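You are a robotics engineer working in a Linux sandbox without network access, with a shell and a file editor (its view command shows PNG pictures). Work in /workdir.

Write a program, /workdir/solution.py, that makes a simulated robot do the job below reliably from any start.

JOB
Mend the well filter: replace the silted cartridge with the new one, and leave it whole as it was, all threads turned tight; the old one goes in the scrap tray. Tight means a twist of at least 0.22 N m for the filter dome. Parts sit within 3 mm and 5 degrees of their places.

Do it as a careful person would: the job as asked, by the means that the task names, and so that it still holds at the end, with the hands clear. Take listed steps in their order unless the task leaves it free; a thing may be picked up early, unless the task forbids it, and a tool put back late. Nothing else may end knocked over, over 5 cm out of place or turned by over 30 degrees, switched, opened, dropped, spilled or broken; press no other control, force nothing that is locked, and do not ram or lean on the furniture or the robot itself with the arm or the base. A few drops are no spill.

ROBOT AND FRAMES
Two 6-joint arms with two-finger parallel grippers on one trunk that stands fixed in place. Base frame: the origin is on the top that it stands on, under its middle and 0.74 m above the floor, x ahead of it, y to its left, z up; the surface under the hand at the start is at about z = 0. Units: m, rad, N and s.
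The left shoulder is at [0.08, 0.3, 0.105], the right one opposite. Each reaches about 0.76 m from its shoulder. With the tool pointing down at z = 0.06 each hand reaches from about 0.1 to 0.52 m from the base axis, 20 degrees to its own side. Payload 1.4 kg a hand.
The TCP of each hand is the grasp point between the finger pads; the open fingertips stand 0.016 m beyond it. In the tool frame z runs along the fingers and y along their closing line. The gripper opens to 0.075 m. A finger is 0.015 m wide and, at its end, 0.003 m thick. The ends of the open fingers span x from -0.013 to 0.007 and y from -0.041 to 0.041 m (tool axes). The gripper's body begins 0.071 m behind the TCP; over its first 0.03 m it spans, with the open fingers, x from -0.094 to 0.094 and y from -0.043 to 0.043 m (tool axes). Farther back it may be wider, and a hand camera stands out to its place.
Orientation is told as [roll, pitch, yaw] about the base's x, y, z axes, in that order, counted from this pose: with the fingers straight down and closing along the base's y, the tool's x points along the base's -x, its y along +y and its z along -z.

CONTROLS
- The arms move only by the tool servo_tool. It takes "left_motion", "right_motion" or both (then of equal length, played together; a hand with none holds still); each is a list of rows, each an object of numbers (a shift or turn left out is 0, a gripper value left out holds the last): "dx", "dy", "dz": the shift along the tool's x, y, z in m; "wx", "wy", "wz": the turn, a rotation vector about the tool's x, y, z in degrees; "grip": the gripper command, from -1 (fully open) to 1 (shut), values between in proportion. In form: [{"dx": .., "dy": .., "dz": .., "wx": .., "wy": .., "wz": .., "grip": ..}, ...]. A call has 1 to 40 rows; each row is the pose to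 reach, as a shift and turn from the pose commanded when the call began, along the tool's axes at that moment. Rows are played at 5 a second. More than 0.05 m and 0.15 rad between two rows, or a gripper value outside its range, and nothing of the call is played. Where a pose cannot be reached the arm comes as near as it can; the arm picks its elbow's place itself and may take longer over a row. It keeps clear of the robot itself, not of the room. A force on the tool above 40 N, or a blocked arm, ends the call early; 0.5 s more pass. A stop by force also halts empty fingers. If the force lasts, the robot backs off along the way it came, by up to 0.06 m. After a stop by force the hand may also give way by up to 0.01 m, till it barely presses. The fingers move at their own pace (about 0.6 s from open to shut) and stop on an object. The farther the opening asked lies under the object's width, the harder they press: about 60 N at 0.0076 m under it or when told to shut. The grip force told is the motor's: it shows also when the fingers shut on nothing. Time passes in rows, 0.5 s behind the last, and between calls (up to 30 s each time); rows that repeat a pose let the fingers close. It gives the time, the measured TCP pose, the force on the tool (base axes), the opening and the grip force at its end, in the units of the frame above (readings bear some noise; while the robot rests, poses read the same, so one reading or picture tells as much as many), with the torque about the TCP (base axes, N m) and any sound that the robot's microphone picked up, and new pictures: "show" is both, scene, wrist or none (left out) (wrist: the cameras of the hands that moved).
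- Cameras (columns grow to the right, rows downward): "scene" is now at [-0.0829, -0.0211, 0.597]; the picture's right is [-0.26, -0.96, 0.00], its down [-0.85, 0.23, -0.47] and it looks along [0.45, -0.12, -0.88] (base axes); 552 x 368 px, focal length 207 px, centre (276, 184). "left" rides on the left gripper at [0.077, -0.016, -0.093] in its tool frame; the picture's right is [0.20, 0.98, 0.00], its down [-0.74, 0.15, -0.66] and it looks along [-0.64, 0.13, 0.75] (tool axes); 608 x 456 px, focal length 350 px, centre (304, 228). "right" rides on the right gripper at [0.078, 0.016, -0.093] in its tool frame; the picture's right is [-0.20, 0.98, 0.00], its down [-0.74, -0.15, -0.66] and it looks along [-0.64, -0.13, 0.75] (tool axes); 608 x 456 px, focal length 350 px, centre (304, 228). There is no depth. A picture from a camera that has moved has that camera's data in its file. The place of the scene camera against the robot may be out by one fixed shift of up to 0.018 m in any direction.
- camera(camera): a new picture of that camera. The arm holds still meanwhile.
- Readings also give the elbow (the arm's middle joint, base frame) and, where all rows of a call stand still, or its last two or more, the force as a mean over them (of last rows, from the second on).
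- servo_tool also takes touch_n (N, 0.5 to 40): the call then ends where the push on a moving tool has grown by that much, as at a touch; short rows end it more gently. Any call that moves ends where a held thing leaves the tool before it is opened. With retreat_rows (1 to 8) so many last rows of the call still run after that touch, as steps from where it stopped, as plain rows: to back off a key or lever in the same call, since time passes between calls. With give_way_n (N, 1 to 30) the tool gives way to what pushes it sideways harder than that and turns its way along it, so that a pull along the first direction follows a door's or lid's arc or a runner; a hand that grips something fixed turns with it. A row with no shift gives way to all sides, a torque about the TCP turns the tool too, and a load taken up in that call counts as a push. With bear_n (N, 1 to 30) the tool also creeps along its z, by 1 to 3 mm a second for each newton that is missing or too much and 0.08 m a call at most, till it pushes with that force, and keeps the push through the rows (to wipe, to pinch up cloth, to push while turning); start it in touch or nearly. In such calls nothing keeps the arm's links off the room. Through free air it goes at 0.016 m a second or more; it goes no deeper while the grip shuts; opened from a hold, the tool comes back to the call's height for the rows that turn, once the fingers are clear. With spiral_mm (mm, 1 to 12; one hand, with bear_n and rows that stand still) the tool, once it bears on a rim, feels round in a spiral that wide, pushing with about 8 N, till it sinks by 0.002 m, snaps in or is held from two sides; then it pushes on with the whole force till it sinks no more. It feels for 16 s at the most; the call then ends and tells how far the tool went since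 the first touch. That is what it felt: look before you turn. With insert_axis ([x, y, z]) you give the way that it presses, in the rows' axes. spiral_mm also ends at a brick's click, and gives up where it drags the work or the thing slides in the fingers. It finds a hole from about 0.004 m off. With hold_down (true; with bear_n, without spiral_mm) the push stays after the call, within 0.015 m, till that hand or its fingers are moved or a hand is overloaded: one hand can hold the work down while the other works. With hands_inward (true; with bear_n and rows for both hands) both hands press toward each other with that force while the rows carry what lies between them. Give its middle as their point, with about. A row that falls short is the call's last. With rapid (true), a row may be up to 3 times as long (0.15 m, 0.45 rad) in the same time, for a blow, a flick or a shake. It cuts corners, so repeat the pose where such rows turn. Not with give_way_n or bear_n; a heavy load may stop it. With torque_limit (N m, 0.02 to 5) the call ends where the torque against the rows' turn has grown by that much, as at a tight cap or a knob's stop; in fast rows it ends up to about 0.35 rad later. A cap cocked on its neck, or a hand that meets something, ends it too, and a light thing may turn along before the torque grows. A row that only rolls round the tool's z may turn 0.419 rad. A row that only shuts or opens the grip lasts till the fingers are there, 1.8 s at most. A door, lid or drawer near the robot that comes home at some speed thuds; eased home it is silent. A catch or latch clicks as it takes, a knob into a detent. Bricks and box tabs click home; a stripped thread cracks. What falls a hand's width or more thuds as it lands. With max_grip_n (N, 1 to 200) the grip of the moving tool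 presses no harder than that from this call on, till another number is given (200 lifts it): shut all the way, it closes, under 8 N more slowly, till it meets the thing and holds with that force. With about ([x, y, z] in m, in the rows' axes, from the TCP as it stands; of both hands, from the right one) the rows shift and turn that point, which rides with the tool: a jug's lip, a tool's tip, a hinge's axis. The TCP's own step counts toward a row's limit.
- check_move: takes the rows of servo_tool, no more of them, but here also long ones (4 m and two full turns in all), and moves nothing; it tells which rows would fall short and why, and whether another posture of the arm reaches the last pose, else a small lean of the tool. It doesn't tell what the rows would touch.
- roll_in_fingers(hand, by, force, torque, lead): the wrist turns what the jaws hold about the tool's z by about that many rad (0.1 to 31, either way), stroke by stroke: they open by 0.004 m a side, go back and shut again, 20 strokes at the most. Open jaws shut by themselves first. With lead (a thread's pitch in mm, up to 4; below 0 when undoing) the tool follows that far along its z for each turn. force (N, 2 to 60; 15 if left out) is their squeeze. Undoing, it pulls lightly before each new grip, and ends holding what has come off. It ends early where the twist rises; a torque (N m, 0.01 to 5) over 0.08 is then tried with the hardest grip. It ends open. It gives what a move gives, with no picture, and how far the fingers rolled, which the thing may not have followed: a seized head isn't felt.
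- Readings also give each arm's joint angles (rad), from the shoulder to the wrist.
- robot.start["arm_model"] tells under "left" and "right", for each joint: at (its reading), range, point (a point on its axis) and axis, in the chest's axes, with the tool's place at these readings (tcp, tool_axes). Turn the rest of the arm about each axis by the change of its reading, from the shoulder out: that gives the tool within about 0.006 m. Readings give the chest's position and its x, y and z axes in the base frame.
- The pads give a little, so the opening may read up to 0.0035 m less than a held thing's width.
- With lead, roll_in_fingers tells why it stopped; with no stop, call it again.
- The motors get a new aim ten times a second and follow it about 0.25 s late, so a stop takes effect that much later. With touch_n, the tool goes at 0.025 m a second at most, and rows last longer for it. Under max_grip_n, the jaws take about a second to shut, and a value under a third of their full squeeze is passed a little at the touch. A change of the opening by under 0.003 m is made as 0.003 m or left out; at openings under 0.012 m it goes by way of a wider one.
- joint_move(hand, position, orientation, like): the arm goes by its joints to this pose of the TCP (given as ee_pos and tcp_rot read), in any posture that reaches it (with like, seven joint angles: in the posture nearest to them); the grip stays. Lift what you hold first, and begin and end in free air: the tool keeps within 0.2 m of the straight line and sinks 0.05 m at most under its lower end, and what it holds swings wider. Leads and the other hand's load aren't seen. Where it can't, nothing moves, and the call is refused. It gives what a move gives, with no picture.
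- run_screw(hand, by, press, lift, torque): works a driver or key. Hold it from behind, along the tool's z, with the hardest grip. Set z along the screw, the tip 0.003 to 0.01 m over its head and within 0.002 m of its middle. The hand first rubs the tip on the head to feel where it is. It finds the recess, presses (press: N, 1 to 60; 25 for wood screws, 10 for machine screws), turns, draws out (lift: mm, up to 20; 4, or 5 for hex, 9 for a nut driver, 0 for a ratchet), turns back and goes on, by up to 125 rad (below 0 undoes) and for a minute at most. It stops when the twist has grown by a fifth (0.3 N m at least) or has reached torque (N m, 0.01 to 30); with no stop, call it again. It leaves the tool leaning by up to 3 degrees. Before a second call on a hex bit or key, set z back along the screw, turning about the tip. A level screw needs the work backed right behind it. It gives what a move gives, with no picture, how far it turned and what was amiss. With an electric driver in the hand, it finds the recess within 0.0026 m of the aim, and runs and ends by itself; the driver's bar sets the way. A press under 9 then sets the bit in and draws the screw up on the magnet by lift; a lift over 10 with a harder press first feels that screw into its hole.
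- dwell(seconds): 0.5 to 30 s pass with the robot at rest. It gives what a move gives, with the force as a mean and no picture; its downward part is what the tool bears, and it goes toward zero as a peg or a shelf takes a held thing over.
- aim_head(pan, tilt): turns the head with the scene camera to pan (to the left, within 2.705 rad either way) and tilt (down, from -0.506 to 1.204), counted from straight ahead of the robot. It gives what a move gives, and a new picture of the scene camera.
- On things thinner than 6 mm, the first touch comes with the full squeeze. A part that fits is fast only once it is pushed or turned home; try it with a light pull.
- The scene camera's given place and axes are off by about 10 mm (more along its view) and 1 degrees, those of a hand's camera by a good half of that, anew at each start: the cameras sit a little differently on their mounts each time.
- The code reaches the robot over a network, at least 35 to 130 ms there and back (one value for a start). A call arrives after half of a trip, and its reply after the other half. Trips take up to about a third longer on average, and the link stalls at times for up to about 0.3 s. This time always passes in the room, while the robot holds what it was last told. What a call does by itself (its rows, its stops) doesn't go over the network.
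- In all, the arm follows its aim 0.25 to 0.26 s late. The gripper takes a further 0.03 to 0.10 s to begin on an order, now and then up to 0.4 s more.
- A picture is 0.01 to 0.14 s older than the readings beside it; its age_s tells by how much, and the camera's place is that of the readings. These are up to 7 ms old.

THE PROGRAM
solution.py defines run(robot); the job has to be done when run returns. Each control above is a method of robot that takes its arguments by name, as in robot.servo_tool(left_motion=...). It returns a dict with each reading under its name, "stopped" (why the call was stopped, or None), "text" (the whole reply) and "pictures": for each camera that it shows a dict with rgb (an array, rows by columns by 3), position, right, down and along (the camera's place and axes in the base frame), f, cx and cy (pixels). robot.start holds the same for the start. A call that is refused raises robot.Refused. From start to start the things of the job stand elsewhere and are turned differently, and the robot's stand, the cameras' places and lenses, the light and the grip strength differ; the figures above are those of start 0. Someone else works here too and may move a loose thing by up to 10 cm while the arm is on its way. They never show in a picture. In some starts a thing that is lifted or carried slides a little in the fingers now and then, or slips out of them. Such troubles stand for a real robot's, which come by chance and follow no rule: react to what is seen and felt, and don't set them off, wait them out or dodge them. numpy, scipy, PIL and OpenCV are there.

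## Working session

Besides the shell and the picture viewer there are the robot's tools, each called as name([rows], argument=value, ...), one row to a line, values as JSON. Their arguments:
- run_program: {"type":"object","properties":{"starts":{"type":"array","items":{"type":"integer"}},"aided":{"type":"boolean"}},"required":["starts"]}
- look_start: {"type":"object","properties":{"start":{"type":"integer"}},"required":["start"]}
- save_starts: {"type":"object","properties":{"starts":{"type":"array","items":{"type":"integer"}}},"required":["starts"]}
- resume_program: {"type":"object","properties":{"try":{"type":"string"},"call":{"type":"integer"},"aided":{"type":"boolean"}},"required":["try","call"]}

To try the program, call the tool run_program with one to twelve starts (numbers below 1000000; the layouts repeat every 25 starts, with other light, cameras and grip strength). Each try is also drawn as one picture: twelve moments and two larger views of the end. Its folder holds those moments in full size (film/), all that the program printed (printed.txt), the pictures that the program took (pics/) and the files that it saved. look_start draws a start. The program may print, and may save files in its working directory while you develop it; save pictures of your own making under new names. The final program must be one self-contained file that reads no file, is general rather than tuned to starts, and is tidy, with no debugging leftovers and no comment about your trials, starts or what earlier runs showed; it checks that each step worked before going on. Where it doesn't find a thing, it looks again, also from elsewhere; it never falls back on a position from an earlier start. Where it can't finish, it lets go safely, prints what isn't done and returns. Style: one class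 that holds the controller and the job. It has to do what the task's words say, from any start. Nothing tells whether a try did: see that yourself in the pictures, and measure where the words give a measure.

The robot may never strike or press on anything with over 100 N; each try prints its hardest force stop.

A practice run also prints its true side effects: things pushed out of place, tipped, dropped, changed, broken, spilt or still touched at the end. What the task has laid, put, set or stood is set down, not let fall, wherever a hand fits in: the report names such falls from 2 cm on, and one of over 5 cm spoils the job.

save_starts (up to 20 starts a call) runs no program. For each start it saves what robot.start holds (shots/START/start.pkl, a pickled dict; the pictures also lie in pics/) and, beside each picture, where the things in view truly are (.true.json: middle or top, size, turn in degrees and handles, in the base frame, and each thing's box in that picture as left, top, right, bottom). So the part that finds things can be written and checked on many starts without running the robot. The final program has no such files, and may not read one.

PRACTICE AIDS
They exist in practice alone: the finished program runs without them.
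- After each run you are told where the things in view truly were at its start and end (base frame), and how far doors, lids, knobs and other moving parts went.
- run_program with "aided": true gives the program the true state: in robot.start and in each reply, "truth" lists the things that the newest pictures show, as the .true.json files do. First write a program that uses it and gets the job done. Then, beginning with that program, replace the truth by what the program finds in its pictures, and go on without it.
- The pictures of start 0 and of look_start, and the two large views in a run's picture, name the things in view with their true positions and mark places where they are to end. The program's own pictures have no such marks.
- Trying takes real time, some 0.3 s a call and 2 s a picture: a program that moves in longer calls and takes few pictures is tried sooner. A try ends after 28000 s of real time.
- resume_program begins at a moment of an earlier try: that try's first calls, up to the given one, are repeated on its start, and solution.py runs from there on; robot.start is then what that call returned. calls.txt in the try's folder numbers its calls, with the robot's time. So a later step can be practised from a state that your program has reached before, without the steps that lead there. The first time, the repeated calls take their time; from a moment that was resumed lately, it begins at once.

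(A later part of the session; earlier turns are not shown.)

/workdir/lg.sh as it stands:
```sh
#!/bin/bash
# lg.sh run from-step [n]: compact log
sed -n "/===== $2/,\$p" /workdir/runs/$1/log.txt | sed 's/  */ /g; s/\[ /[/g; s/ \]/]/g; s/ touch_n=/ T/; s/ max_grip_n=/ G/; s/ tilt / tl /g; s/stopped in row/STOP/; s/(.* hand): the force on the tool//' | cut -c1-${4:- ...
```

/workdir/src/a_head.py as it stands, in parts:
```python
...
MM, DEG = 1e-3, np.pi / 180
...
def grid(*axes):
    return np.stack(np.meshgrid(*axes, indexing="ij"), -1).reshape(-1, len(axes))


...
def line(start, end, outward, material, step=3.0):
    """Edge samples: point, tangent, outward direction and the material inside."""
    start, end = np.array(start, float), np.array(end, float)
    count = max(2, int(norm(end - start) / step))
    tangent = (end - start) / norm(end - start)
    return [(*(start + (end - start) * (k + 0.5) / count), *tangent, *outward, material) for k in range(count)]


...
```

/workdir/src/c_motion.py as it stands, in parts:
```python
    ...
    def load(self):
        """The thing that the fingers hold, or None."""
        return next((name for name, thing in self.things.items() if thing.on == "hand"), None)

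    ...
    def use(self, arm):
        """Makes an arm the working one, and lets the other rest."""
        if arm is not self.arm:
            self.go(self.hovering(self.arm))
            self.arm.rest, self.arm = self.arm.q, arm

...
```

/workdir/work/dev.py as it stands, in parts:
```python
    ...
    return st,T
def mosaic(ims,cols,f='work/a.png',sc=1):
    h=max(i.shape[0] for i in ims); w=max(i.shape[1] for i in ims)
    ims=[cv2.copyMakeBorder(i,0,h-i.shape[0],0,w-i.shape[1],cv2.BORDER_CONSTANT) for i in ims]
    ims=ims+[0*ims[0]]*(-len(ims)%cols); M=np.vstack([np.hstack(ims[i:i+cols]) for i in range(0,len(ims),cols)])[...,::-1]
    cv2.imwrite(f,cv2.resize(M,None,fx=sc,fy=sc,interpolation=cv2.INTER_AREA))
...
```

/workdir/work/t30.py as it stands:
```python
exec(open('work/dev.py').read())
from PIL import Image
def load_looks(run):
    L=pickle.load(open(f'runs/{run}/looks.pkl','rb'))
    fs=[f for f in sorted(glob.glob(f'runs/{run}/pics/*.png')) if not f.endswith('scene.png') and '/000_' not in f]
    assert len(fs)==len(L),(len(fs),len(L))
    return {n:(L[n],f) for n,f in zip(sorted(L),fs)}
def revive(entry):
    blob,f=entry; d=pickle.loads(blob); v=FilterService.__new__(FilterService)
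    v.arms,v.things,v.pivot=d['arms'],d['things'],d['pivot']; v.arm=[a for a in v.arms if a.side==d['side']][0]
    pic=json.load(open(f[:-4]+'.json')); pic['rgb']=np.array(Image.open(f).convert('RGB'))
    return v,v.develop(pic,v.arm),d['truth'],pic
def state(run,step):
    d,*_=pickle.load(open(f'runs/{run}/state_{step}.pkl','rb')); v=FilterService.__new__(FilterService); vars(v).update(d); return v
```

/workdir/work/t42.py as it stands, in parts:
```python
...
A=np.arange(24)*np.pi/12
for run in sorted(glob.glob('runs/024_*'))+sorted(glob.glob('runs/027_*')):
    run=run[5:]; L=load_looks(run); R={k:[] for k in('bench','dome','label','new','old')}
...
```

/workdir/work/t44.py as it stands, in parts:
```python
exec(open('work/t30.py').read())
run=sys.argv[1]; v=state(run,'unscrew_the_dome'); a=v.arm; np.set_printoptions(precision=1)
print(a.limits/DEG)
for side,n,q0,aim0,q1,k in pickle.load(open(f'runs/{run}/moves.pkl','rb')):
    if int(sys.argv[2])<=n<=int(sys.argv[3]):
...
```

```bash
cd /workdir; ./lg.sh 027_start57 tighten_the_dome 110 150
```

```text
265 ===== tighten_the_dome
266 t=450 r n=19 [3.5 6.7 181.3] yaw 24 tl 5.8 F [-3 0 0] Mz -0.03 w 0.0747 
267 t=454 r n=12 [-1.1 3.6 167.8] yaw -45 tl 2.6 F [4 2 3] Mz 0.03 w 0.0747 
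268 fit True {'filter': 0.49, 'dome': 0.36} tool [0.3 0. -0.1] moved [-0. -0.1 0.6] err[-0.2 -0.1 0.2] tl 0.1/0 dyaw -1 true 0
268 fit True {'filter': 0.49, 'dome': 0.35} tool [-0. 0. 0.] moved [-0. 0. 0.] err[-0.2 -0.1 0.2] tl 0.1/0 dyaw -0 true 0
269 t=455 r n=3 [0.6 0.4 159.1] yaw -47 tl 0.1 F [-1 1 1] Mz -0.02 w 0.0747 
270 t=457 r n=4 G200 [-0.2 -0.4 158.8] yaw -47 tl 0.3 F [1 3 4] Mz 0.06 w 0.0122 
271 t=458 r n=2 bear_n=8 [-0.3 -0.1 158.5] yaw -47 tl 0.1 F [5 2 15] Mz 0.07 w 0.0122 
271 bear -> 0.000
272 t=459 r n=3 torque_limit=0.25 [-0.1 -0.4 157.9] yaw -65 tl 0.6 F [1 1 17] Mz 0.09 w 0.0122 
272 twist -> -0.329
273 t=460 r n=2 [-0.3 -0.9 154.1] yaw -66 tl 0.5 F [-1 1 2] Mz 0.04 w 0.0744 
274 t=461 r n=1 [0.5 0. 163.4] yaw -66 tl 2.0 F [1 1 -3] Mz -0.05 w 0.0744 
275 t=468 r n=28 [6.1 -2.1 168.6] yaw 115 tl 3.6 F [2 2 2] Mz -0.03 w 0.0744 
276 fit True {'filter': 0.74, 'dome': 0.59} tool [-0.2 0.4 -0.1] moved [0.4 -0.5 0.1] err[0.2 -0.4 0.1] tl 0.2/0 dyaw -0 true -19
276 fit True {'filter': 0.72, 'dome': 0.56} tool [-0.1 0.1 -0.1] moved [-0.1 0.1 -0.1] err[0.1 -0.3 0.] tl 0.2/0 dyaw 1 true -19
277 t=470 r n=3 [3.5 2.2 158.7] yaw 117 tl 1.0 F [0 -1 1] Mz -0.06 w 0.0744 
278 t=470 r n=1 [1. 0.3 158.5] yaw 117 tl 0.9 F [4 3 2] Mz -0.06 w 0.0744 
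279 t=472 r n=4 G200 [0. -0.3 158.2] yaw 117 tl 0.7 F [1 0 1] Mz -0.06 w 0.0126 
280 t=482 r n=28 torque_limit=0.25 [-1.3 2. 156.8] yaw -65 tl 1.1 F [3 -1 9] Mz 0.07 w 0.0122 
280 twist -> -3.153
281 t=483 r n=2 [-1.2 6.1 155.5] yaw -66 tl 0.3 F [-3 -2 -2] Mz 0.04 w 0.0751 
282 t=484 r n=1 [1.4 7.3 165.] yaw -65 tl 2.8 F [1 -1 -3] Mz -0.03 w 0.0751 
283 t=490 r n=28 [3.2 -1.3 167.7] yaw 114 tl 3.1 F [3 3 2] Mz -0.05 w 0.0751 
284 fit True {'filter': 0.74, 'dome': 0.59} tool [-0.1 0.4 -0.1] moved [0.2 -0.5 -0.3] err[0.2 -0.3 -0.8] tl 0.2/0 dyaw 0 true 161
284 fit True {'filter': 0.74, 'dome': 0.59} tool [-0.1 0. -0.1] moved [-0. 0. -0.1] err[0.1 -0.3 -0.9] tl 0.2/0 dyaw 0 true 161
285 t=492 r n=3 [3.2 1.2 156.7] yaw 117 tl 0.1 F [-2 -1 -2] Mz -0.04 w 0.0751 
286 t=493 r n=1 [-0.6 0.2 156.2] yaw 117 tl 0.1 F [3 2 2] Mz 0.0 w 0.0751 
287 t=494 r n=4 G200 [-0.4 0.3 156.4] yaw 117 tl 0.4 F [5 2 3] Mz -0.07 w 0.0126 
288 t=502 r n=28 torque_limit=0.25 [-1. 1. 154.7] yaw -65 tl 1.1 F [5 -3 12] Mz 0.08 w 0.0122 
288 twist -> -3.157
289 t=505 r n=2 [-0.1 1.2 155.] yaw -66 tl 1.3 F [3 0 1] Mz 0.04 w 0.0744 
290 t=505 r n=1 [0.4 3.3 162.6] yaw -66 tl 2.3 F [1 2 -1] Mz -0.05 w 0.0744 
291 t=512 r n=28 [4.8 -2.2 164.7] yaw 114 tl 2.1 F [4 3 4] Mz -0.02 w 0.0744 
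292 fit True {'filter': 0.73, 'dome': 0.6} tool [-0.2 0.3 -0.1] moved [0.2 -0.4 0.1] err[0.2 -0.4 -0.2] tl 0.1/0 dyaw 1 true -21
292 fit True {'filter': 0.73, 'dome': 0.59} tool [-0. 0. -0.] moved [-0. -0. -0.] err[0.2 -0.4 -0.3] tl 0.1/0 dyaw 1 true -21
293 t=513 r n=3 [0.1 0.4 156.2] yaw 115 tl 0.8 F [0 0 3] Mz 0.07 w 0.0744 
294 t=515 r n=4 G200 [0.4 0.1 155.2] yaw 115 tl 0.4 F [0 0 -1] Mz -0.04 w 0.0126 
295 t=522 r n=27 torque_limit=0.25 [-1.1 1. 153.2] yaw -64 tl 1.3 F [5 -5 9] Mz 0.07 w 0.0126 
295 twist -> -3.120
296 t=523 r n=2 [-3.2 5.1 153.1] yaw -66 tl 0.2 F [2 0 2] Mz 0.01 w 0.0751 
297 t=524 r n=1 [-0.3 6.6 162.8] yaw -65 tl 2.3 F [1 0 -3] Mz -0.06 w 0.0751 
298 t=530 r n=28 [5.1 -4.1 163.6] yaw 115 tl 1.8 F [3 3 3] Mz -0.05 w 0.0751 
299 fit True {'filter': 0.74, 'dome': 0.6} tool [-0.1 0.4 -0.1] moved [0.3 -0.8 0.2] err[0.2 -0.6 -0.5] tl 0.3/0 dyaw 0 true 161
299 fit True {'filter': 0.67, 'dome': 0.57} tool [-0.1 0.1 -0.1] moved [-0.1 0.1 -0.1] err[0.1 -0.5 -0.6] tl 0.3/0 dyaw 0 true 161
300 t=532 r n=3 [-0.3 -0.6 155.2] yaw 117 tl 0.2 F [0 0 2] Mz 0.05 w 0.0751 
301 t=533 r n=1 [-0. 0. 153.] yaw 117 tl 0.6 F [-2 -2 -3] Mz 0.0 w 0.0751 
302 t=535 r n=4 G200 [-0.1 0.5 153.] yaw 116 tl 0.5 F [2 0 3] Mz 0.0 w 0.0126 
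303 t=542 r n=27 torque_limit=0.25 [-1.3 1. 151.6] yaw -64 tl 1.3 F [3 -3 4] Mz 0.07 w 0.0126 
303 twist -> -3.132
304 t=543 r n=2 [-3.3 5. 150.7] yaw -66 tl 0.5 F [4 0 3] Mz 0.08 w 0.0751 
305 t=544 r n=1 [0.6 6.6 160.8] yaw -65 tl 1.8 F [2 1 0] Mz 0.0 w 0.0751 
306 t=550 r n=28 [3.7 -3.3 162.7] yaw 115 tl 1.7 F [3 1 1] Mz -0.04 w 0.0751 
307 fit True {'filter': 0.74, 'dome': 0.61} tool [0.6 -0. 0.3] moved [1.1 -1.2 0.4] err[0.9 -1. 0.3] tl 0.4/0 dyaw 1 true -19
307 fit True {'filter': 0.75, 'dome': 0.6} tool [0.1 -0.1 0.2] moved [0.1 -0.1 0.2] err[1. -1.1 0.5] tl 0.4/0 dyaw 1 true -19
308 t=552 r n=3 [3.5 1.4 153.5] yaw 117 tl 0.6 F [-1 0 2] Mz -0.09 w 0.0751 
309 t=553 r n=1 [-0.2 0.8 152.] yaw 118 tl 0.6 F [3 2 3] Mz -0.03 w 0.0751 
310 t=553 r n=1 [0.1 0.1 152.2] yaw 117 tl 0.6 F [-1 -1 -3] Mz -0.05 w 0.0751 
311 t=555 r n=4 G200 [0.3 -0. 152.3] yaw 117 tl 0.8 F [3 4 2] Mz -0.05 w 0.0126 
312 t=566 r n=28 torque_limit=0.25 [-0.5 -0.1 150.2] yaw -65 tl 1.6 F [4 -1 8] Mz 0.1 w 0.0126 
312 twist -> -3.165
313 t=568 r n=2 [-1.7 2.2 149.4] yaw -66 tl 0.9 F [4 1 2] Mz 0.05 w 0.0751 
314 t=568 r n=1 [3.2 4. 159.] yaw -66 tl 1.8 F [1 -2 -2] Mz 0.07 w 0.0751 
315 t=574 r n=28 [2.2 -0.7 161.1] yaw 114 tl 1.7 F [3 2 3] Mz -0.02 w 0.0751 
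316 fit True {'filter': 0.73, 'dome': 0.59} tool [-0. -0. -0.2] moved [0.2 -0.6 -0.6] err[0.1 -0.4 -0.6] tl 0.3/0 dyaw 0 true 160
316 fit True {'filter': 0.73, 'dome': 0.59} tool [-0. 0. -0.1] moved [-0. 0. -0.1] err[0.1 -0.4 -0.7] tl 0.3/0 dyaw 1 true 160
317 t=576 r n=3 [3.9 2.4 152.1] yaw 116 tl 0.7 F [1 -1 3] Mz 0.06 w 0.0751 
318 t=577 r n=1 [0.8 0.2 149.8] yaw 116 tl 0.5 F [4 2 2] Mz 0.03 w 0.0751 
319 t=578 r n=1 [0.1 -0.1 150.6] yaw 116 tl 0.9 F [4 3 3] Mz 0.03 w 0.0751 
320 t=579 r n=4 G200 [0. 0.1 150.6] yaw 116 tl 0.9 F [4 2 4] Mz -0.02 w 0.0126 
321 t=584 r n=28 torque_limit=0.25 [-0.2 0.6 150.7] yaw 37 tl 0.2 F [0 -1 -1] Mz -0.28 w 0.0122 STOP 14 (right hand): the torque grew by the amount as
321 twist -> -1.360
322 t=586 r n=4 [0.6 -0.6 150.4] yaw 36 tl 0.1 F [2 4 5] Mz 0.32 w 0.0122 
322 twist -> -0.013
323 t=587 r n=4 [0.6 -0.5 150.3] yaw 34 tl 0.2 F [1 1 2] Mz 0.41 w 0.0122 
323 twist -> -0.036
324 t=588 r n=4 [-0.1 -0.9 150.2] yaw 31 tl 0.2 F [-5 0 3] Mz 0.43 w 0.0122 
324 twist -> -0.051
325 t=590 r n=4 [0.8 -0.7 150.3] yaw 29 tl 0.1 F [4 3 9] Mz 0.43 w 0.0122 
325 twist -> -0.042
326 t=591 r n=4 [-0.1 0.7 149.8] yaw 26 tl 0.2 F [1 -3 6] Mz 0.44 w 0.0122 
326 twist -> -0.042
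327 t=593 r n=4 [-0.3 -0.8 150.3] yaw 23 tl 0.1 F [5 4 10] Mz 0.7 w 0.0122 
327 twist -> -0.056
328 t=594 r n=4 [0.6 -0.4 149.9] yaw 23 tl 0.3 F [-3 -2 4] Mz 1.06 w 0.0122 
328 twist -> -0.010
329 t=595 r n=2 [-0.3 3. 148.4] yaw 17 tl 0.3 F [1 2 1] Mz 0.07 w 0.0751 
330 t=596 r n=1 [0.1 3.3 159.2] yaw 17 tl 0.4 F [-3 -2 -3] Mz 0.04 w 0.0751 
331 fit True {'filter': 0.78, 'dome': 0.65} tool [-0.1 0. -0.1] moved [-0.5 -0.2 0.3] err[-0.3 -0.3 -0.1] tl 0.3/0 dyaw -2 true 70
331 fit True {'filter': 0.79, 'dome': 0.64} tool [-0. -0. -0.] moved [-0. -0. -0.] err[-0.4 -0.2 -0.1] tl 0.2/0 dyaw 0 true 70
331 FREE_HAND [1026s]
332 t=597 r n=2 [-1.6 2.5 159.5] yaw 17 tl 0.4 F [-4 -2 -4] Mz 0.05 w 0.0751 
333 t=598 r n=2 [0.2 3.4 189.4] yaw 17 tl 8.1 F [0 -1 -2] Mz 0.04 w 0.0751 
333 FREE_HAND [1027s]
334 t=599 r n=2 [0.4 3.4 189.7] yaw 17 tl 8.2 F [0 -2 -3] Mz 0.11 w 0.0751 
335 t=600 r n=2 [1.3 4. 219.5] yaw 17 tl 15.7 F [1 -1 -3] Mz 0.06 w 0.0751 
336 t=603 r n=9 [91. -89. 209.] yaw 1 tl 16.6 F [5 1 5] Mz -0.06 w 0.0751 
```

```bash
cd /workdir; ./lg.sh 027_start60 tighten_the_dome 30 150; echo; ./lg.sh 027_start54 tighten_the_dome 30 150
```

```text
266 ===== tighten_the_dome
267 t=432 r n=17 [10.7 4.4 175.9] yaw 17 tl 5.3 F [-5 -1 -4] Mz -0.05 w 0.0751 
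268 t=435 r n=11 [10.4 1.6 168.3] yaw -43 tl 3.0 F [6 1 3] Mz 0.04 w 0.0751 
269 fit True {'filter': 0.57, 'dome': 0.68} tool [-0.2 -0.1 -0.1] moved [0.1 0.6 -0.1] err[-0.1 -0. -0.9] tl 0.3/0 dyaw 1 true 1
269 fit True {'filter': 0.57, 'dome': 0.68} tool [0. -0. -0.] moved [0. 0. -0.] err[-0.1 -0. -0.9] tl 0.3/0 dyaw 1 true 1
270 t=437 r n=4 [2.6 1.4 160.] yaw -45 tl 0.9 F [1 1 2] Mz 0.06 w 0.0751 
271 t=437 r n=1 [0.2 -0.2 158.4] yaw -46 tl 0.5 F [4 0 3] Mz 0.04 w 0.0751 
272 t=439 r n=4 G200 [0.2 -0.3 158.4] yaw -46 tl 0.5 F [3 0 2] Mz 0.11 w 0.0126 
273 t=440 r n=2 bear_n=8 [-0.3 0.3 157.5] yaw -46 tl 1.1 F [6 0 19] Mz 0.14 w 0.0126 
273 bear -> 0.001
274 t=442 r n=5 torque_limit=0.25 [0.2 -0.3 157.2] yaw -70 tl 0.6 F [0 -1 13] Mz 0.08 w 0.0126 
274 twist -> -0.456
275 t=444 r n=2 [-0.1 0.2 158.] yaw -71 tl 0.6 F [0 0 0] Mz 0.0 w 0.0747 
276 t=445 r n=1 [10.2 0.8 162.2] yaw -72 tl 2.6 F [-4 -1 -3] Mz 0.05 w 0.0747 
277 t=451 r n=28 [12.4 9.3 169.] yaw 108 tl 4.2 F [3 2 4] Mz -0.03 w 0.0747 
278 fit True {'filter': 0.72, 'dome': 0.57} tool [-0.1 0.2 -0.3] moved [0. -0.3 0.1] err[-0.1 -0.1 -1.1] tl 0.3/0 dyaw 0 true -25
278 fit True {'filter': 0.72, 'dome': 0.56} tool [-0. 0. -0.1] moved [-0. 0. -0.1] err[-0.2 -0.1 -1.2] tl 0.4/0 dyaw -0 true -25
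279 t=453 r n=5 [7.2 4.2 157.7] yaw 110 tl 1.7 F [1 2 2] Mz -0.02 w 0.0747 
280 t=455 r n=4 G200 [-0.1 1.7 157.1] yaw 110 tl 0.4 F [-2 1 3] Mz -0.04 w 0.0126 
281 t=463 r n=28 torque_limit=0.25 [1.3 -2.9 156.1] yaw -71 tl 0.9 F [1 2 2] Mz 0.09 w 0.0126 
281 twist -> -3.131
282 t=464 r n=2 [4.6 -2.6 155.5] yaw -73 tl 1.6 F [4 0 3] Mz 0.07 w 0.0747 
283 t=465 r n=1 [14. -1.5 165.5] yaw -73 tl 3.8 F [-5 1 -3] Mz 0.04 w 0.0747 
284 t=472 r n=29 [11.7 10.6 166.1] yaw 108 tl 3.6 F [2 0 1] Mz -0.03 w 0.0747 
285 fit True {'filter': 0.71, 'dome': 0.55} tool [0. -0.2 -0.2] moved [0.2 -0.1 0.2] err[0. -0.1 -0.4] tl 0.2/0 dyaw 0 true 155
285 fit True {'filter': 0.71, 'dome': 0.54} tool [0. -0. -0.] moved [0. -0. -0.] err[0. -0.1 -0.5] tl 0.2/0 dyaw -0 true 155
286 t=473 r n=5 [7.4 2.9 157.5] yaw 110 tl 1.7 F [2 3 3] Mz -0.06 w 0.0747 
287 t=474 r n=1 [-0.4 -0.5 155.6] yaw 111 tl 1.3 F [3 3 2] Mz -0.07 w 0.0747 
288 t=475 r n=1 [0.7 -0.4 157.1] yaw 111 tl 1.7 F [-1 0 -3] Mz -0.08 w 0.0747 
289 t=477 r n=4 G200 [0.1 -0.3 158.1] yaw 111 tl 1.8 F [-2 -2 0] Mz -0.09 w 0.0126 

276 ===== tighten_the_dome
277 t=493 l n=21 [15.6 -13.2 175.1] yaw -29 tl 6.2 F [0 -2 2] Mz 0.07 w 0.0748 
278 t=497 l n=13 [13.4 -3.7 169.5] yaw 43 tl 6.1 F [2 -1 3] Mz -0.02 w 0.0748 
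279 fit True {'filter': 0.69, 'dome': 0.58} tool [0.2 -0.3 0.1] moved [-0.3 -0.1 -0.2] err[-0.4 0.2 -0.7] tl 0.1/0 dyaw -0 true -177
279 fit True {'filter': 0.68, 'dome': 0.58} tool [0. -0. -0.] moved [0. -0. -0.] err[-0.4 0.2 -0.7] tl 0.1/0 dyaw -0 true -177
280 t=499 l n=5 [12.7 -6.7 159.3] yaw 45 tl 3.0 F [-1 0 1] Mz -0.05 w 0.0748 
281 t=500 l n=4 G200 [7.9 -3.4 159.3] yaw 45 tl 1.7 F [2 0 7] Mz -0.06 w 0.0126 
282 t=502 l n=2 bear_n=8 [7.6 -3.5 159.] yaw 45 tl 1.8 F [-2 2 11] Mz -0.07 w 0.0126 
282 bear -> 0.000
283 t=510 l n=25 torque_limit=0.25 [-1.3 -4.4 153.9] yaw -117 tl 1.8 F [-1 -2 6] Mz 0.13 w 0.0125 
283 twist -> -2.814
284 t=511 l n=2 [6.7 -8.3 153.6] yaw -120 tl 2.1 F [-2 -2 -1] Mz 0.07 w 0.075 
285 t=512 l n=1 [12. -14.6 162.6] yaw -120 tl 4.2 F [-2 3 -3] Mz 0.0 w 0.075 
286 t=518 l n=28 [12.5 -2.9 167.4] yaw 62 tl 6.9 F [1 -2 3] Mz -0.02 w 0.075 
287 fit True {'filter': 0.78, 'dome': 0.61} tool [0.4 -0.4 -0.1] moved [-0.2 -0.2 0.4] err[-0.3 0. -0.6] tl 0.3/0 dyaw 0 true 21
287 fit True {'filter': 0.78, 'dome': 0.6} tool [-0. 0. -0.] moved [-0. 0. -0.] err[-0.2 -0. -0.7] tl 0.3/0 dyaw -0 true 21
288 t=520 l n=5 [15.3 -6.2 158.6] yaw 63 tl 4.1 F [-1 0 1] Mz 0.04 w 0.075 
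289 t=522 l n=4 G200 [1.2 0.9 157.1] yaw 62 tl 0.6 F [-3 0 0] Mz 0.07 w 0.0126 
290 t=528 l n=27 torque_limit=0.25 [0.1 -1.9 155.4] yaw -117 tl 0.7 F [-1 -2 5] Mz 0.13 w 0.0126 
290 twist -> -3.122
291 t=530 l n=2 [9.4 -11.7 154.9] yaw -119 tl 3.7 F [3 -2 2] Mz 0.06 w 0.0749 
292 t=530 l n=1 [14.2 -16.8 164.3] yaw -119 tl 5.6 F [-2 2 -3] Mz 0.04 w 0.0749 
293 t=537 l n=28 [15.1 -6.6 167.6] yaw 62 tl 7.1 F [2 -3 2] Mz -0.01 w 0.0749 
294 fit True {'filter': 0.77, 'dome': 0.61} tool [-0.1 -0.1 -0.] moved [-0.1 0.2 0.2] err[-0.1 0. 0.] tl 0.2/0 dyaw -2 true -156
294 fit True {'filter': 0.78, 'dome': 0.61} tool [0. -0.1 -0.] moved [-0. -0.1 0.] err[-0.1 -0.1 0.1] tl 0.2/0 dyaw -1 true -156
295 t=539 l n=5 [15.6 -7.1 157.2] yaw 66 tl 4.1 F [0 -1 2] Mz -0.06 w 0.0749 
296 t=541 l n=4 G200 [0.3 -0.5 155.6] yaw 65 tl 0.2 F [-5 -1 0] Mz 0.03 w 0.0126 
297 t=548 l n=28 torque_limit=0.25 [1.3 -0.2 154.4] yaw -116 tl 0.3 F [-2 0 1] Mz 0.11 w 0.0126 
297 twist -> -3.158
298 t=549 l n=2 [10.9 -11.3 154.] yaw -119 tl 3.2 F [1 0 0] Mz 0.07 w 0.0749 
```

```bash
cd /workdir; ./lg.sh 027_start71 refit_the_screen 45 210; echo; grep -n "TAKE screen" -A32 runs/024_start46/log.txt | tail -40 | sed 's/  */ /g' | cut -c1-200
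```

```text
213 ===== refit_the_screen
213 TAKE screen @[234.2 78.8 40.] [682s]
213 plan -> (left 0.175 0.377)
214 t=384 r n=25 [112.7 -375.8 209.4] yaw -1 tl 16.8 F [4 1 1] Mz 0.04 w 0.075 
215 t=387 l n=12 [49.6 312.3 110.9] yaw 22 tl 9.3 F [3 2 2] Mz -0.1 w 0.075 
216 search screen hand 0.99 [84. 322.2 0.] 0
216 fit True {'filter': 0.0, 'screen': 0.61, 'bung': 0.34} tool [0.7 0.2 0.5] moved [-2.7 -1.1 -0.] err[0.4 -0.7 -0.5] tl 0.0/0
217 t=388 l n=2 [80.8 321.3 89.4] yaw 22 tl 9.9 F [-5 -1 -3] Mz -0.04 w 0.075 
217 GRASP screen @[315.5 399.8 50.] [697s]
218 t=390 l n=7 T10 [83.4 321.1 70.] yaw 22 tl 10.1 F [0 1 2] Mz -0.06 w 0.075 
219 t=392 l n=7 T10 [80.8 320.7 49.3] yaw 22 tl 10.1 F [0 1 2] Mz 0.0 w 0.075 
220 t=393 l n=1 [80.7 322.3 49.3] yaw 21 tl 10.3 F [-3 -2 -2] Mz 0.07 w 0.075 
221 t=394 l n=1 [82. 321.5 50.9] yaw 21 tl 10.2 F [-3 -1 -2] Mz 0.03 w 0.075 
222 t=394 l n=1 [80.1 320.4 49.1] yaw 21 tl 9.8 F [-2 -1 1] Mz 0.05 w 0.075 
223 t=395 l n=1 [82.8 321.3 51.2] yaw 21 tl 9.9 F [-3 -1 0] Mz 0.07 w 0.075 
224 t=396 l n=1 [77.9 320.2 47.7] yaw 21 tl 9.1 F [5 3 0] Mz 0.08 w 0.075 
225 t=398 l n=4 G50 [77.5 320.5 47.4] yaw 21 tl 9.1 F [5 2 2] Mz 0.09 w 0.0551 
226 t=399 l n=3 [81.1 321.2 56.7] yaw 21 tl 9.8 F [1 -1 -4] Mz 0.08 w 0.0551 <scre err[1.1 -1.9 0.9] tl 0.7/1>
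227 t=400 l n=3 [78. 320. 63.6] yaw 21 tl 9.4 F [-1 -1 -3] Mz 0.04 w 0.0551 <scre err[1. -1.1 0.7] tl 0.3/0>
228 t=401 l n=3 [77. 320.4 71.1] yaw 21 tl 9.0 F [0 0 -4] Mz 0.05 w 0.0551 <scre err[0.9 -0.8 0.1] tl 0.2/0>
228 INSERT screen @[234.2 78.8 40.] [717s]
228 BRING screen @[234.2 78.8 40.] [717s]
229 inhand screen 0.25 slid [-1.4 0.5 1.3] -2.0 was err[0.9 -0.8 0.1] tl 0.2/0 now err[2.9 0.5 -0.9] tl 1.8/0
230 t=405 l n=23 [75.1 318.7 154.2] yaw 21 tl 9.0 F [0 -1 0] Mz 0.01 w 0.0 <scre err[88.8 -60.5 107.2] tl 1.9/90> STOP 5 (left hand): the held thing left the tool; the commanded pose is now the measured one
230 FREE_HAND [727s]
231 t=407 l n=2 [75.1 318.7 154.2] yaw 21 tl 9.0 F [0 0 0] Mz 0.01 w 0.0747 
232 t=408 l n=2 [78.8 320. 184.6] yaw 21 tl 10.0 F [-4 -2 -5] Mz 0.0 w 0.0747 
233 search screen hand 0.42 [159.8 179.9 0.] 0
233 fit False {'filter': 0.0, 'screen': 0.09, 'bung': 0.02} tool [0. 0. 0.] moved [0. 0. 0.] err[190.6 -251.2 1.5] tl 0.0/90
233 FIND screen [732s]
234 search screen scene 0.56 [-133.2 197.3 0.] 0
234 TAKE screen @[234.2 78.8 40.] [737s]
234 FREE_HAND [738s]
235 t=413 l n=2 [75.7 318.8 185.] yaw 21 tl 9.2 F [-3 -1 -1] Mz -0.02 w 0.0747 
236 t=414 l n=2 [76.6 319.4 213.4] yaw 21 tl 11.8 F [0 0 -2] Mz 0.0 w 0.0747 
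237 search screen hand 0.0 [-133.2 197.3 0.] 0
237 FIND screen [744s]
238 search screen scene 0.56 [-133.2 197.3 0.] 0
238 TAKE screen @[234.2 78.8 40.] [747s]
238 FREE_HAND [749s]
239 t=419 l n=2 [75.7 318.6 213.9] yaw 21 tl 11.6 F [1 0 -1] Mz 0.03 w 0.0747 
240 t=420 l n=2 [75.2 318.2 243.7] yaw 21 tl 18.1 F [1 0 -2] Mz 0.03 w 0.0747 
241 search screen hand 0.0 [-133.2 197.3 0.] 0
241 FIND screen [755s]
242 search screen scene 0.57 [-133.2 197.3 0.] 0

168-124 PUT screen @[214. -64.8 0. ] None [428s]
169-124 BRING screen @[214. -64.8 0. ] [428s]
170-125 skip screen err[-0.9 0.1 -0. ] tilt 0.4/0
171-126 t=228 l n=14 [ -29.6 -179.8 72.7] yaw -67 tilt 9.3 F [ 4 -9 2] Mz 0.02 w 0.0544 <scre err[-0.2 0.3 0.1] tilt 0.6/1>
172-127 skip screen err[-0.2 0.3 0.1] tilt 0.6/1
173-127 bring -> -1.171
174-127 LOWER screen @[214. -64.8 0. ] -1.171 [440s]
175-128 t=229 l n=2 [ -28. -181.5 68.5] yaw -67 tilt 10.0 F [ 2 -7 2] Mz 0.05 w 0.0544 <scre err[ 0.4 0.5 -0.1] tilt 0.1/0>
176-129 t=231 l n=4 touch_n=8 [ -28.7 -180.4 58.3] yaw -67 tilt 10.0 F [ 4 -10 1] Mz 0.08 w 0.0544 <scre err[-0.2 0.5 0.7] tilt 0.1/0>
177-130 t=232 l n=4 touch_n=8 [ -28.1 -181.6 50.6] yaw -67 tilt 10.5 F [ 1 -2 2] Mz 0.04 w 0.0544 <scre err[-0.6 0.2 -1. ] tilt 0.5/0>
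178-131 t=233 l n=2 touch_n=6 [ -27.2 -183.4 51.5] yaw -67 tilt 10.8 F [-3 8 -3] Mz 0.05 w 0.0544 <scre err[ 0.4 0.3 -0.2] tilt 0.8/1> stopped in row 2 (left hand): the force on the tool changed by as
179-131 lower -> True
180-131 LET_GO screen @[214. -64.8 0. ] None [451s]
181-132 t=235 l n=2 [ -27.2 -184.7 52.4] yaw -67 tilt 11.0 F [-1 3 0] Mz 0.01 w 0.075 <scre err[-0.6 -2.1 2.8] tilt 1.1/0>
182-133 t=236 l n=5 [ -26.9 -182.8 62.7] yaw -67 tilt 10.5 F [-1 0 -3] Mz 0.11 w 0.075 
183-134 t=238 l n=6 [ -27.7 -185.3 77.6] yaw -67 tilt 10.9 F [ 0 1 -4] Mz 0.05 w 0.075 
--
319:237 TAKE screen @[243.5 115.2 40. ] [669s]
320-237 plan -> (right 0.279 0.979)
321-238 t=373 r n=12 [ -42.7 -205.1 112.6] yaw 57 tilt 16.1 F [1 1 3] Mz -0.04 w 0.075 
322-239 search screen hand 0.98 [ -27.5 -184.6 0. ] 0
323-239 fit True {'filter': 0.57, 'bung': 0.65, 'screen': 0.31} tool [-0.3 0.7 0.8] moved [-2.1 0.1 0. ] err[-2.1 -2.4 -0.5] tilt 0.0/0
324-240 t=375 r n=2 [ -31.9 -186.2 89.9] yaw 56 tilt 15.6 F [-1 -3 -2] Mz 0.06 w 0.075 
325-240 GRASP screen @[213.9 -69.3 50. ] [675s]
326-241 t=376 r n=5 touch_n=12 [ -28.6 -182.3 76.3] yaw 56 tilt 16.1 F [ 1 -1 3] Mz 0.03 w 0.075 
327-242 t=378 r n=5 touch_n=12 [ -30.7 -185.9 63.3] yaw 56 tilt 15.9 F [2 3 2] Mz 0.04 w 0.075 
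328-243 t=379 r n=5 touch_n=12 [ -27.3 -184.4 51.1] yaw 57 tilt 16.3 F [-2 1 2] Mz -0.06 w 0.075 
329-244 t=380 r n=1 [ -30.3 -183.4 49.4] yaw 56 tilt 16.0 F [2 2 2] Mz 0.05 w 0.075 
330-245 t=381 r n=1 [ -30.6 -184.3 49.6] yaw 56 tilt 16.1 F [4 4 1] Mz 0.05 w 0.075 
331-246 t=382 r n=4 max_grip_n=50 [ -30.9 -183.8 49.6] yaw 55 tilt 16.1 F [1 1 0] Mz 0.05 w 0.0546 
332-247 skip screen err[-1.1 -2.4 -0.5] tilt 0.0/0
333-248 t=384 r n=4 [ -30.5 -184.3 61.4] yaw 55 tilt 15.8 F [ 0 0 -4] Mz 0.0 w 0.0546 <scre err[-0.8 -3. 0.3] tilt 0.4/0>
334-249 t=386 r n=5 [ -31. -184.9 72.2] yaw 55 tilt 16.3 F [ 0 0 -5] Mz 0.02 w 0.0546 <scre err[-1.1 -2.4 0.1] tilt 0.2/0>
335-249 PUT screen @[243.5 115.2 40. ] filter [693s]
336-249 BRING screen @[243.5 115.2 40. ] [693s]
337-250 skip screen err[-1.1 -2.4 0.1] tilt 0.2/0
338-251 t=388 r n=17 [ -31.7 -184.5 151.3] yaw 56 tilt 16.2 F [-1 0 0] Mz 0.04 w 0.0 <scre err[-19.8 -5.2 101.2] tilt 0.1/0> stopped in row 5 (right hand): the held thing left the tool; the commanded 
339-251 travel -> False
340-252 t=392 r n=13 [ -2.4 1.9 161.1] yaw 66 tilt 17.3 F [-1 -4 -2] Mz 0.02 w 0.0 <scre err[ 9.7 181.8 111. ] tilt 1.1/0>
341-253 t=398 r n=27 [ 106.8 -416.1 207.2] yaw 0 tilt 16.7 F [6 0 4] Mz -0.08 w 0.0 <scre err[ 117.7 -237.7 157.1] tilt 0.7/0>
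```

```bash
cd /workdir; ls runs/027_start71 | grep -v "^fit"; ls runs/027_start71/film; cat runs/027_start71/printed.txt; tail -5 runs/027_start71/calls.txt
```

```text
calls.txt
film
film.png
log.txt
looks.pkl
moves.pkl
pics
printed.txt
solution.py
state_fit_the_new_cartridge.pkl
state_refit_the_screen.pkl
state_scrap_the_old_cartridge.pkl
state_set_the_dome_aside.pkl
state_set_the_screen_aside.pkl
state_survey_the_bench.pkl
state_unscrew_the_dome.pkl
00_0s.png
01_11s.png
02_38s.png
03_63s.png
04_99s.png
05_136s.png
06_178s.png
07_213s.png
08_270s.png
09_340s.png
10_409s.png
11_438s.png
Trying again, because the screen slipped out of the fingers.
Trying again, because no hand can take the screen where it has to go.
Trying again, because no hand can take the screen where it has to go.
Trying again, because no hand can take the screen where it has to go.
Stopped, because no hand can take the screen where it has to go. Not done: refit the screen, refit the dome, tighten the dome
calls 251 real 781
247 430.9 s servo_tool
248 431.9 s servo_tool
249 432.9 s servo_tool
250 434.0 s servo_tool
251 437.6 s servo_tool
```

```bash
cd /workdir; cat > work/t45.py <<'EOF'
exec(open('work/t30.py').read())
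import matplotlib; matplotlib.use('Agg'); import matplotlib.pyplot as plt
R=[]
for run in sorted(glob.glob('runs/027_*')):
    M=pickle.load(open(run+'/moves.pkl','rb'))
    for p,m,nx in zip(M,M[1:],M[2:]):
        side,n,q0,aim0,q1,k=m
        if len(k)==1 and len(k[side+'_motion'])==1 and nx[0]==side and p[0]==side and 'grip' not in k[side+'_motion'][0]:
            da=(nx[3]-aim0)/DEG; dq=(q1-q0)/DEG; prev=(p[4]-p[2])/DEG
            if abs(da[3:]).max()<0.05: R.append(np.r_[da[:3],dq[:3],prev[:3],int(run[-2:])])
R=np.array(R); print(len(R))
fig,ax=plt.subplots(1,3,figsize=(15,5))
for j in range(3):
    rev=R[:,j]*R[:,6+j]<0
    ax[j].scatter(R[rev,j],R[rev,3+j],s=8,c='r'); ax[j].scatter(R[~rev,j],R[~rev,3+j],s=8,c='b'); ax[j].plot([-1.5,1.5],[-1.5,1.5],'k',lw=.5); ax[j].grid(); ax[j].set_xlim(-1.5,1.5); ax[j].set_ylim(-1.5,1.5)
plt.tight_layout(); plt.savefig('work/a.png',dpi=80)
EOF
python work/t45.py
```

```text
Traceback (most recent call last):
  File "/workdir/work/t45.py", line 2, in <module>
    import matplotlib; matplotlib.use('Agg'); import matplotlib.pyplot as plt
    ^^^^^^^^^^^^^^^^^
ModuleNotFoundError: No module named 'matplotlib'
```

```bash
cd /workdir; cat > work/t45.py <<'EOF'
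exec(open('work/t30.py').read())
R=[]
for run in sorted(glob.glob('runs/027_*')):
    M=pickle.load(open(run+'/moves.pkl','rb'))
    for p,m,nx in zip(M,M[1:],M[2:]):
        side,n,q0,aim0,q1,k=m
        if len(k)==1 and len(k[side+'_motion'])==1 and nx[0]==side and p[0]==side and 'grip' not in k[side+'_motion'][0]:
            da=(nx[3]-aim0)/DEG; dq=(q1-q0)/DEG; prev=(p[4]-p[2])/DEG
            if abs(da[3:]).max()<0.05: R.append(np.r_[da[:3],dq[:3],prev[:3],int(run[-2:])])
R=np.array(R); print(len(R))
ims=[]
for j in range(3):
    im=np.full((480,480,3),255,np.uint8); P=lambda x,y:(int(240+160*x),int(240-160*y))
    for g in np.arange(-1.5,1.6,.5): cv2.line(im,P(g,-2),P(g,2),(220,)*3); cv2.line(im,P(-2,g),P(2,g),(220,)*3)
    cv2.line(im,P(-2,-2),P(2,2),(0,0,0))
    for r in R: cv2.circle(im,P(r[j],r[3+j]),2,(255,0,0) if r[j]*r[6+j]<0 else (0,0,255),-1)
    ims.append(im)
mosaic(ims,3)
EOF
python work/t45.py
```

```text
337
```

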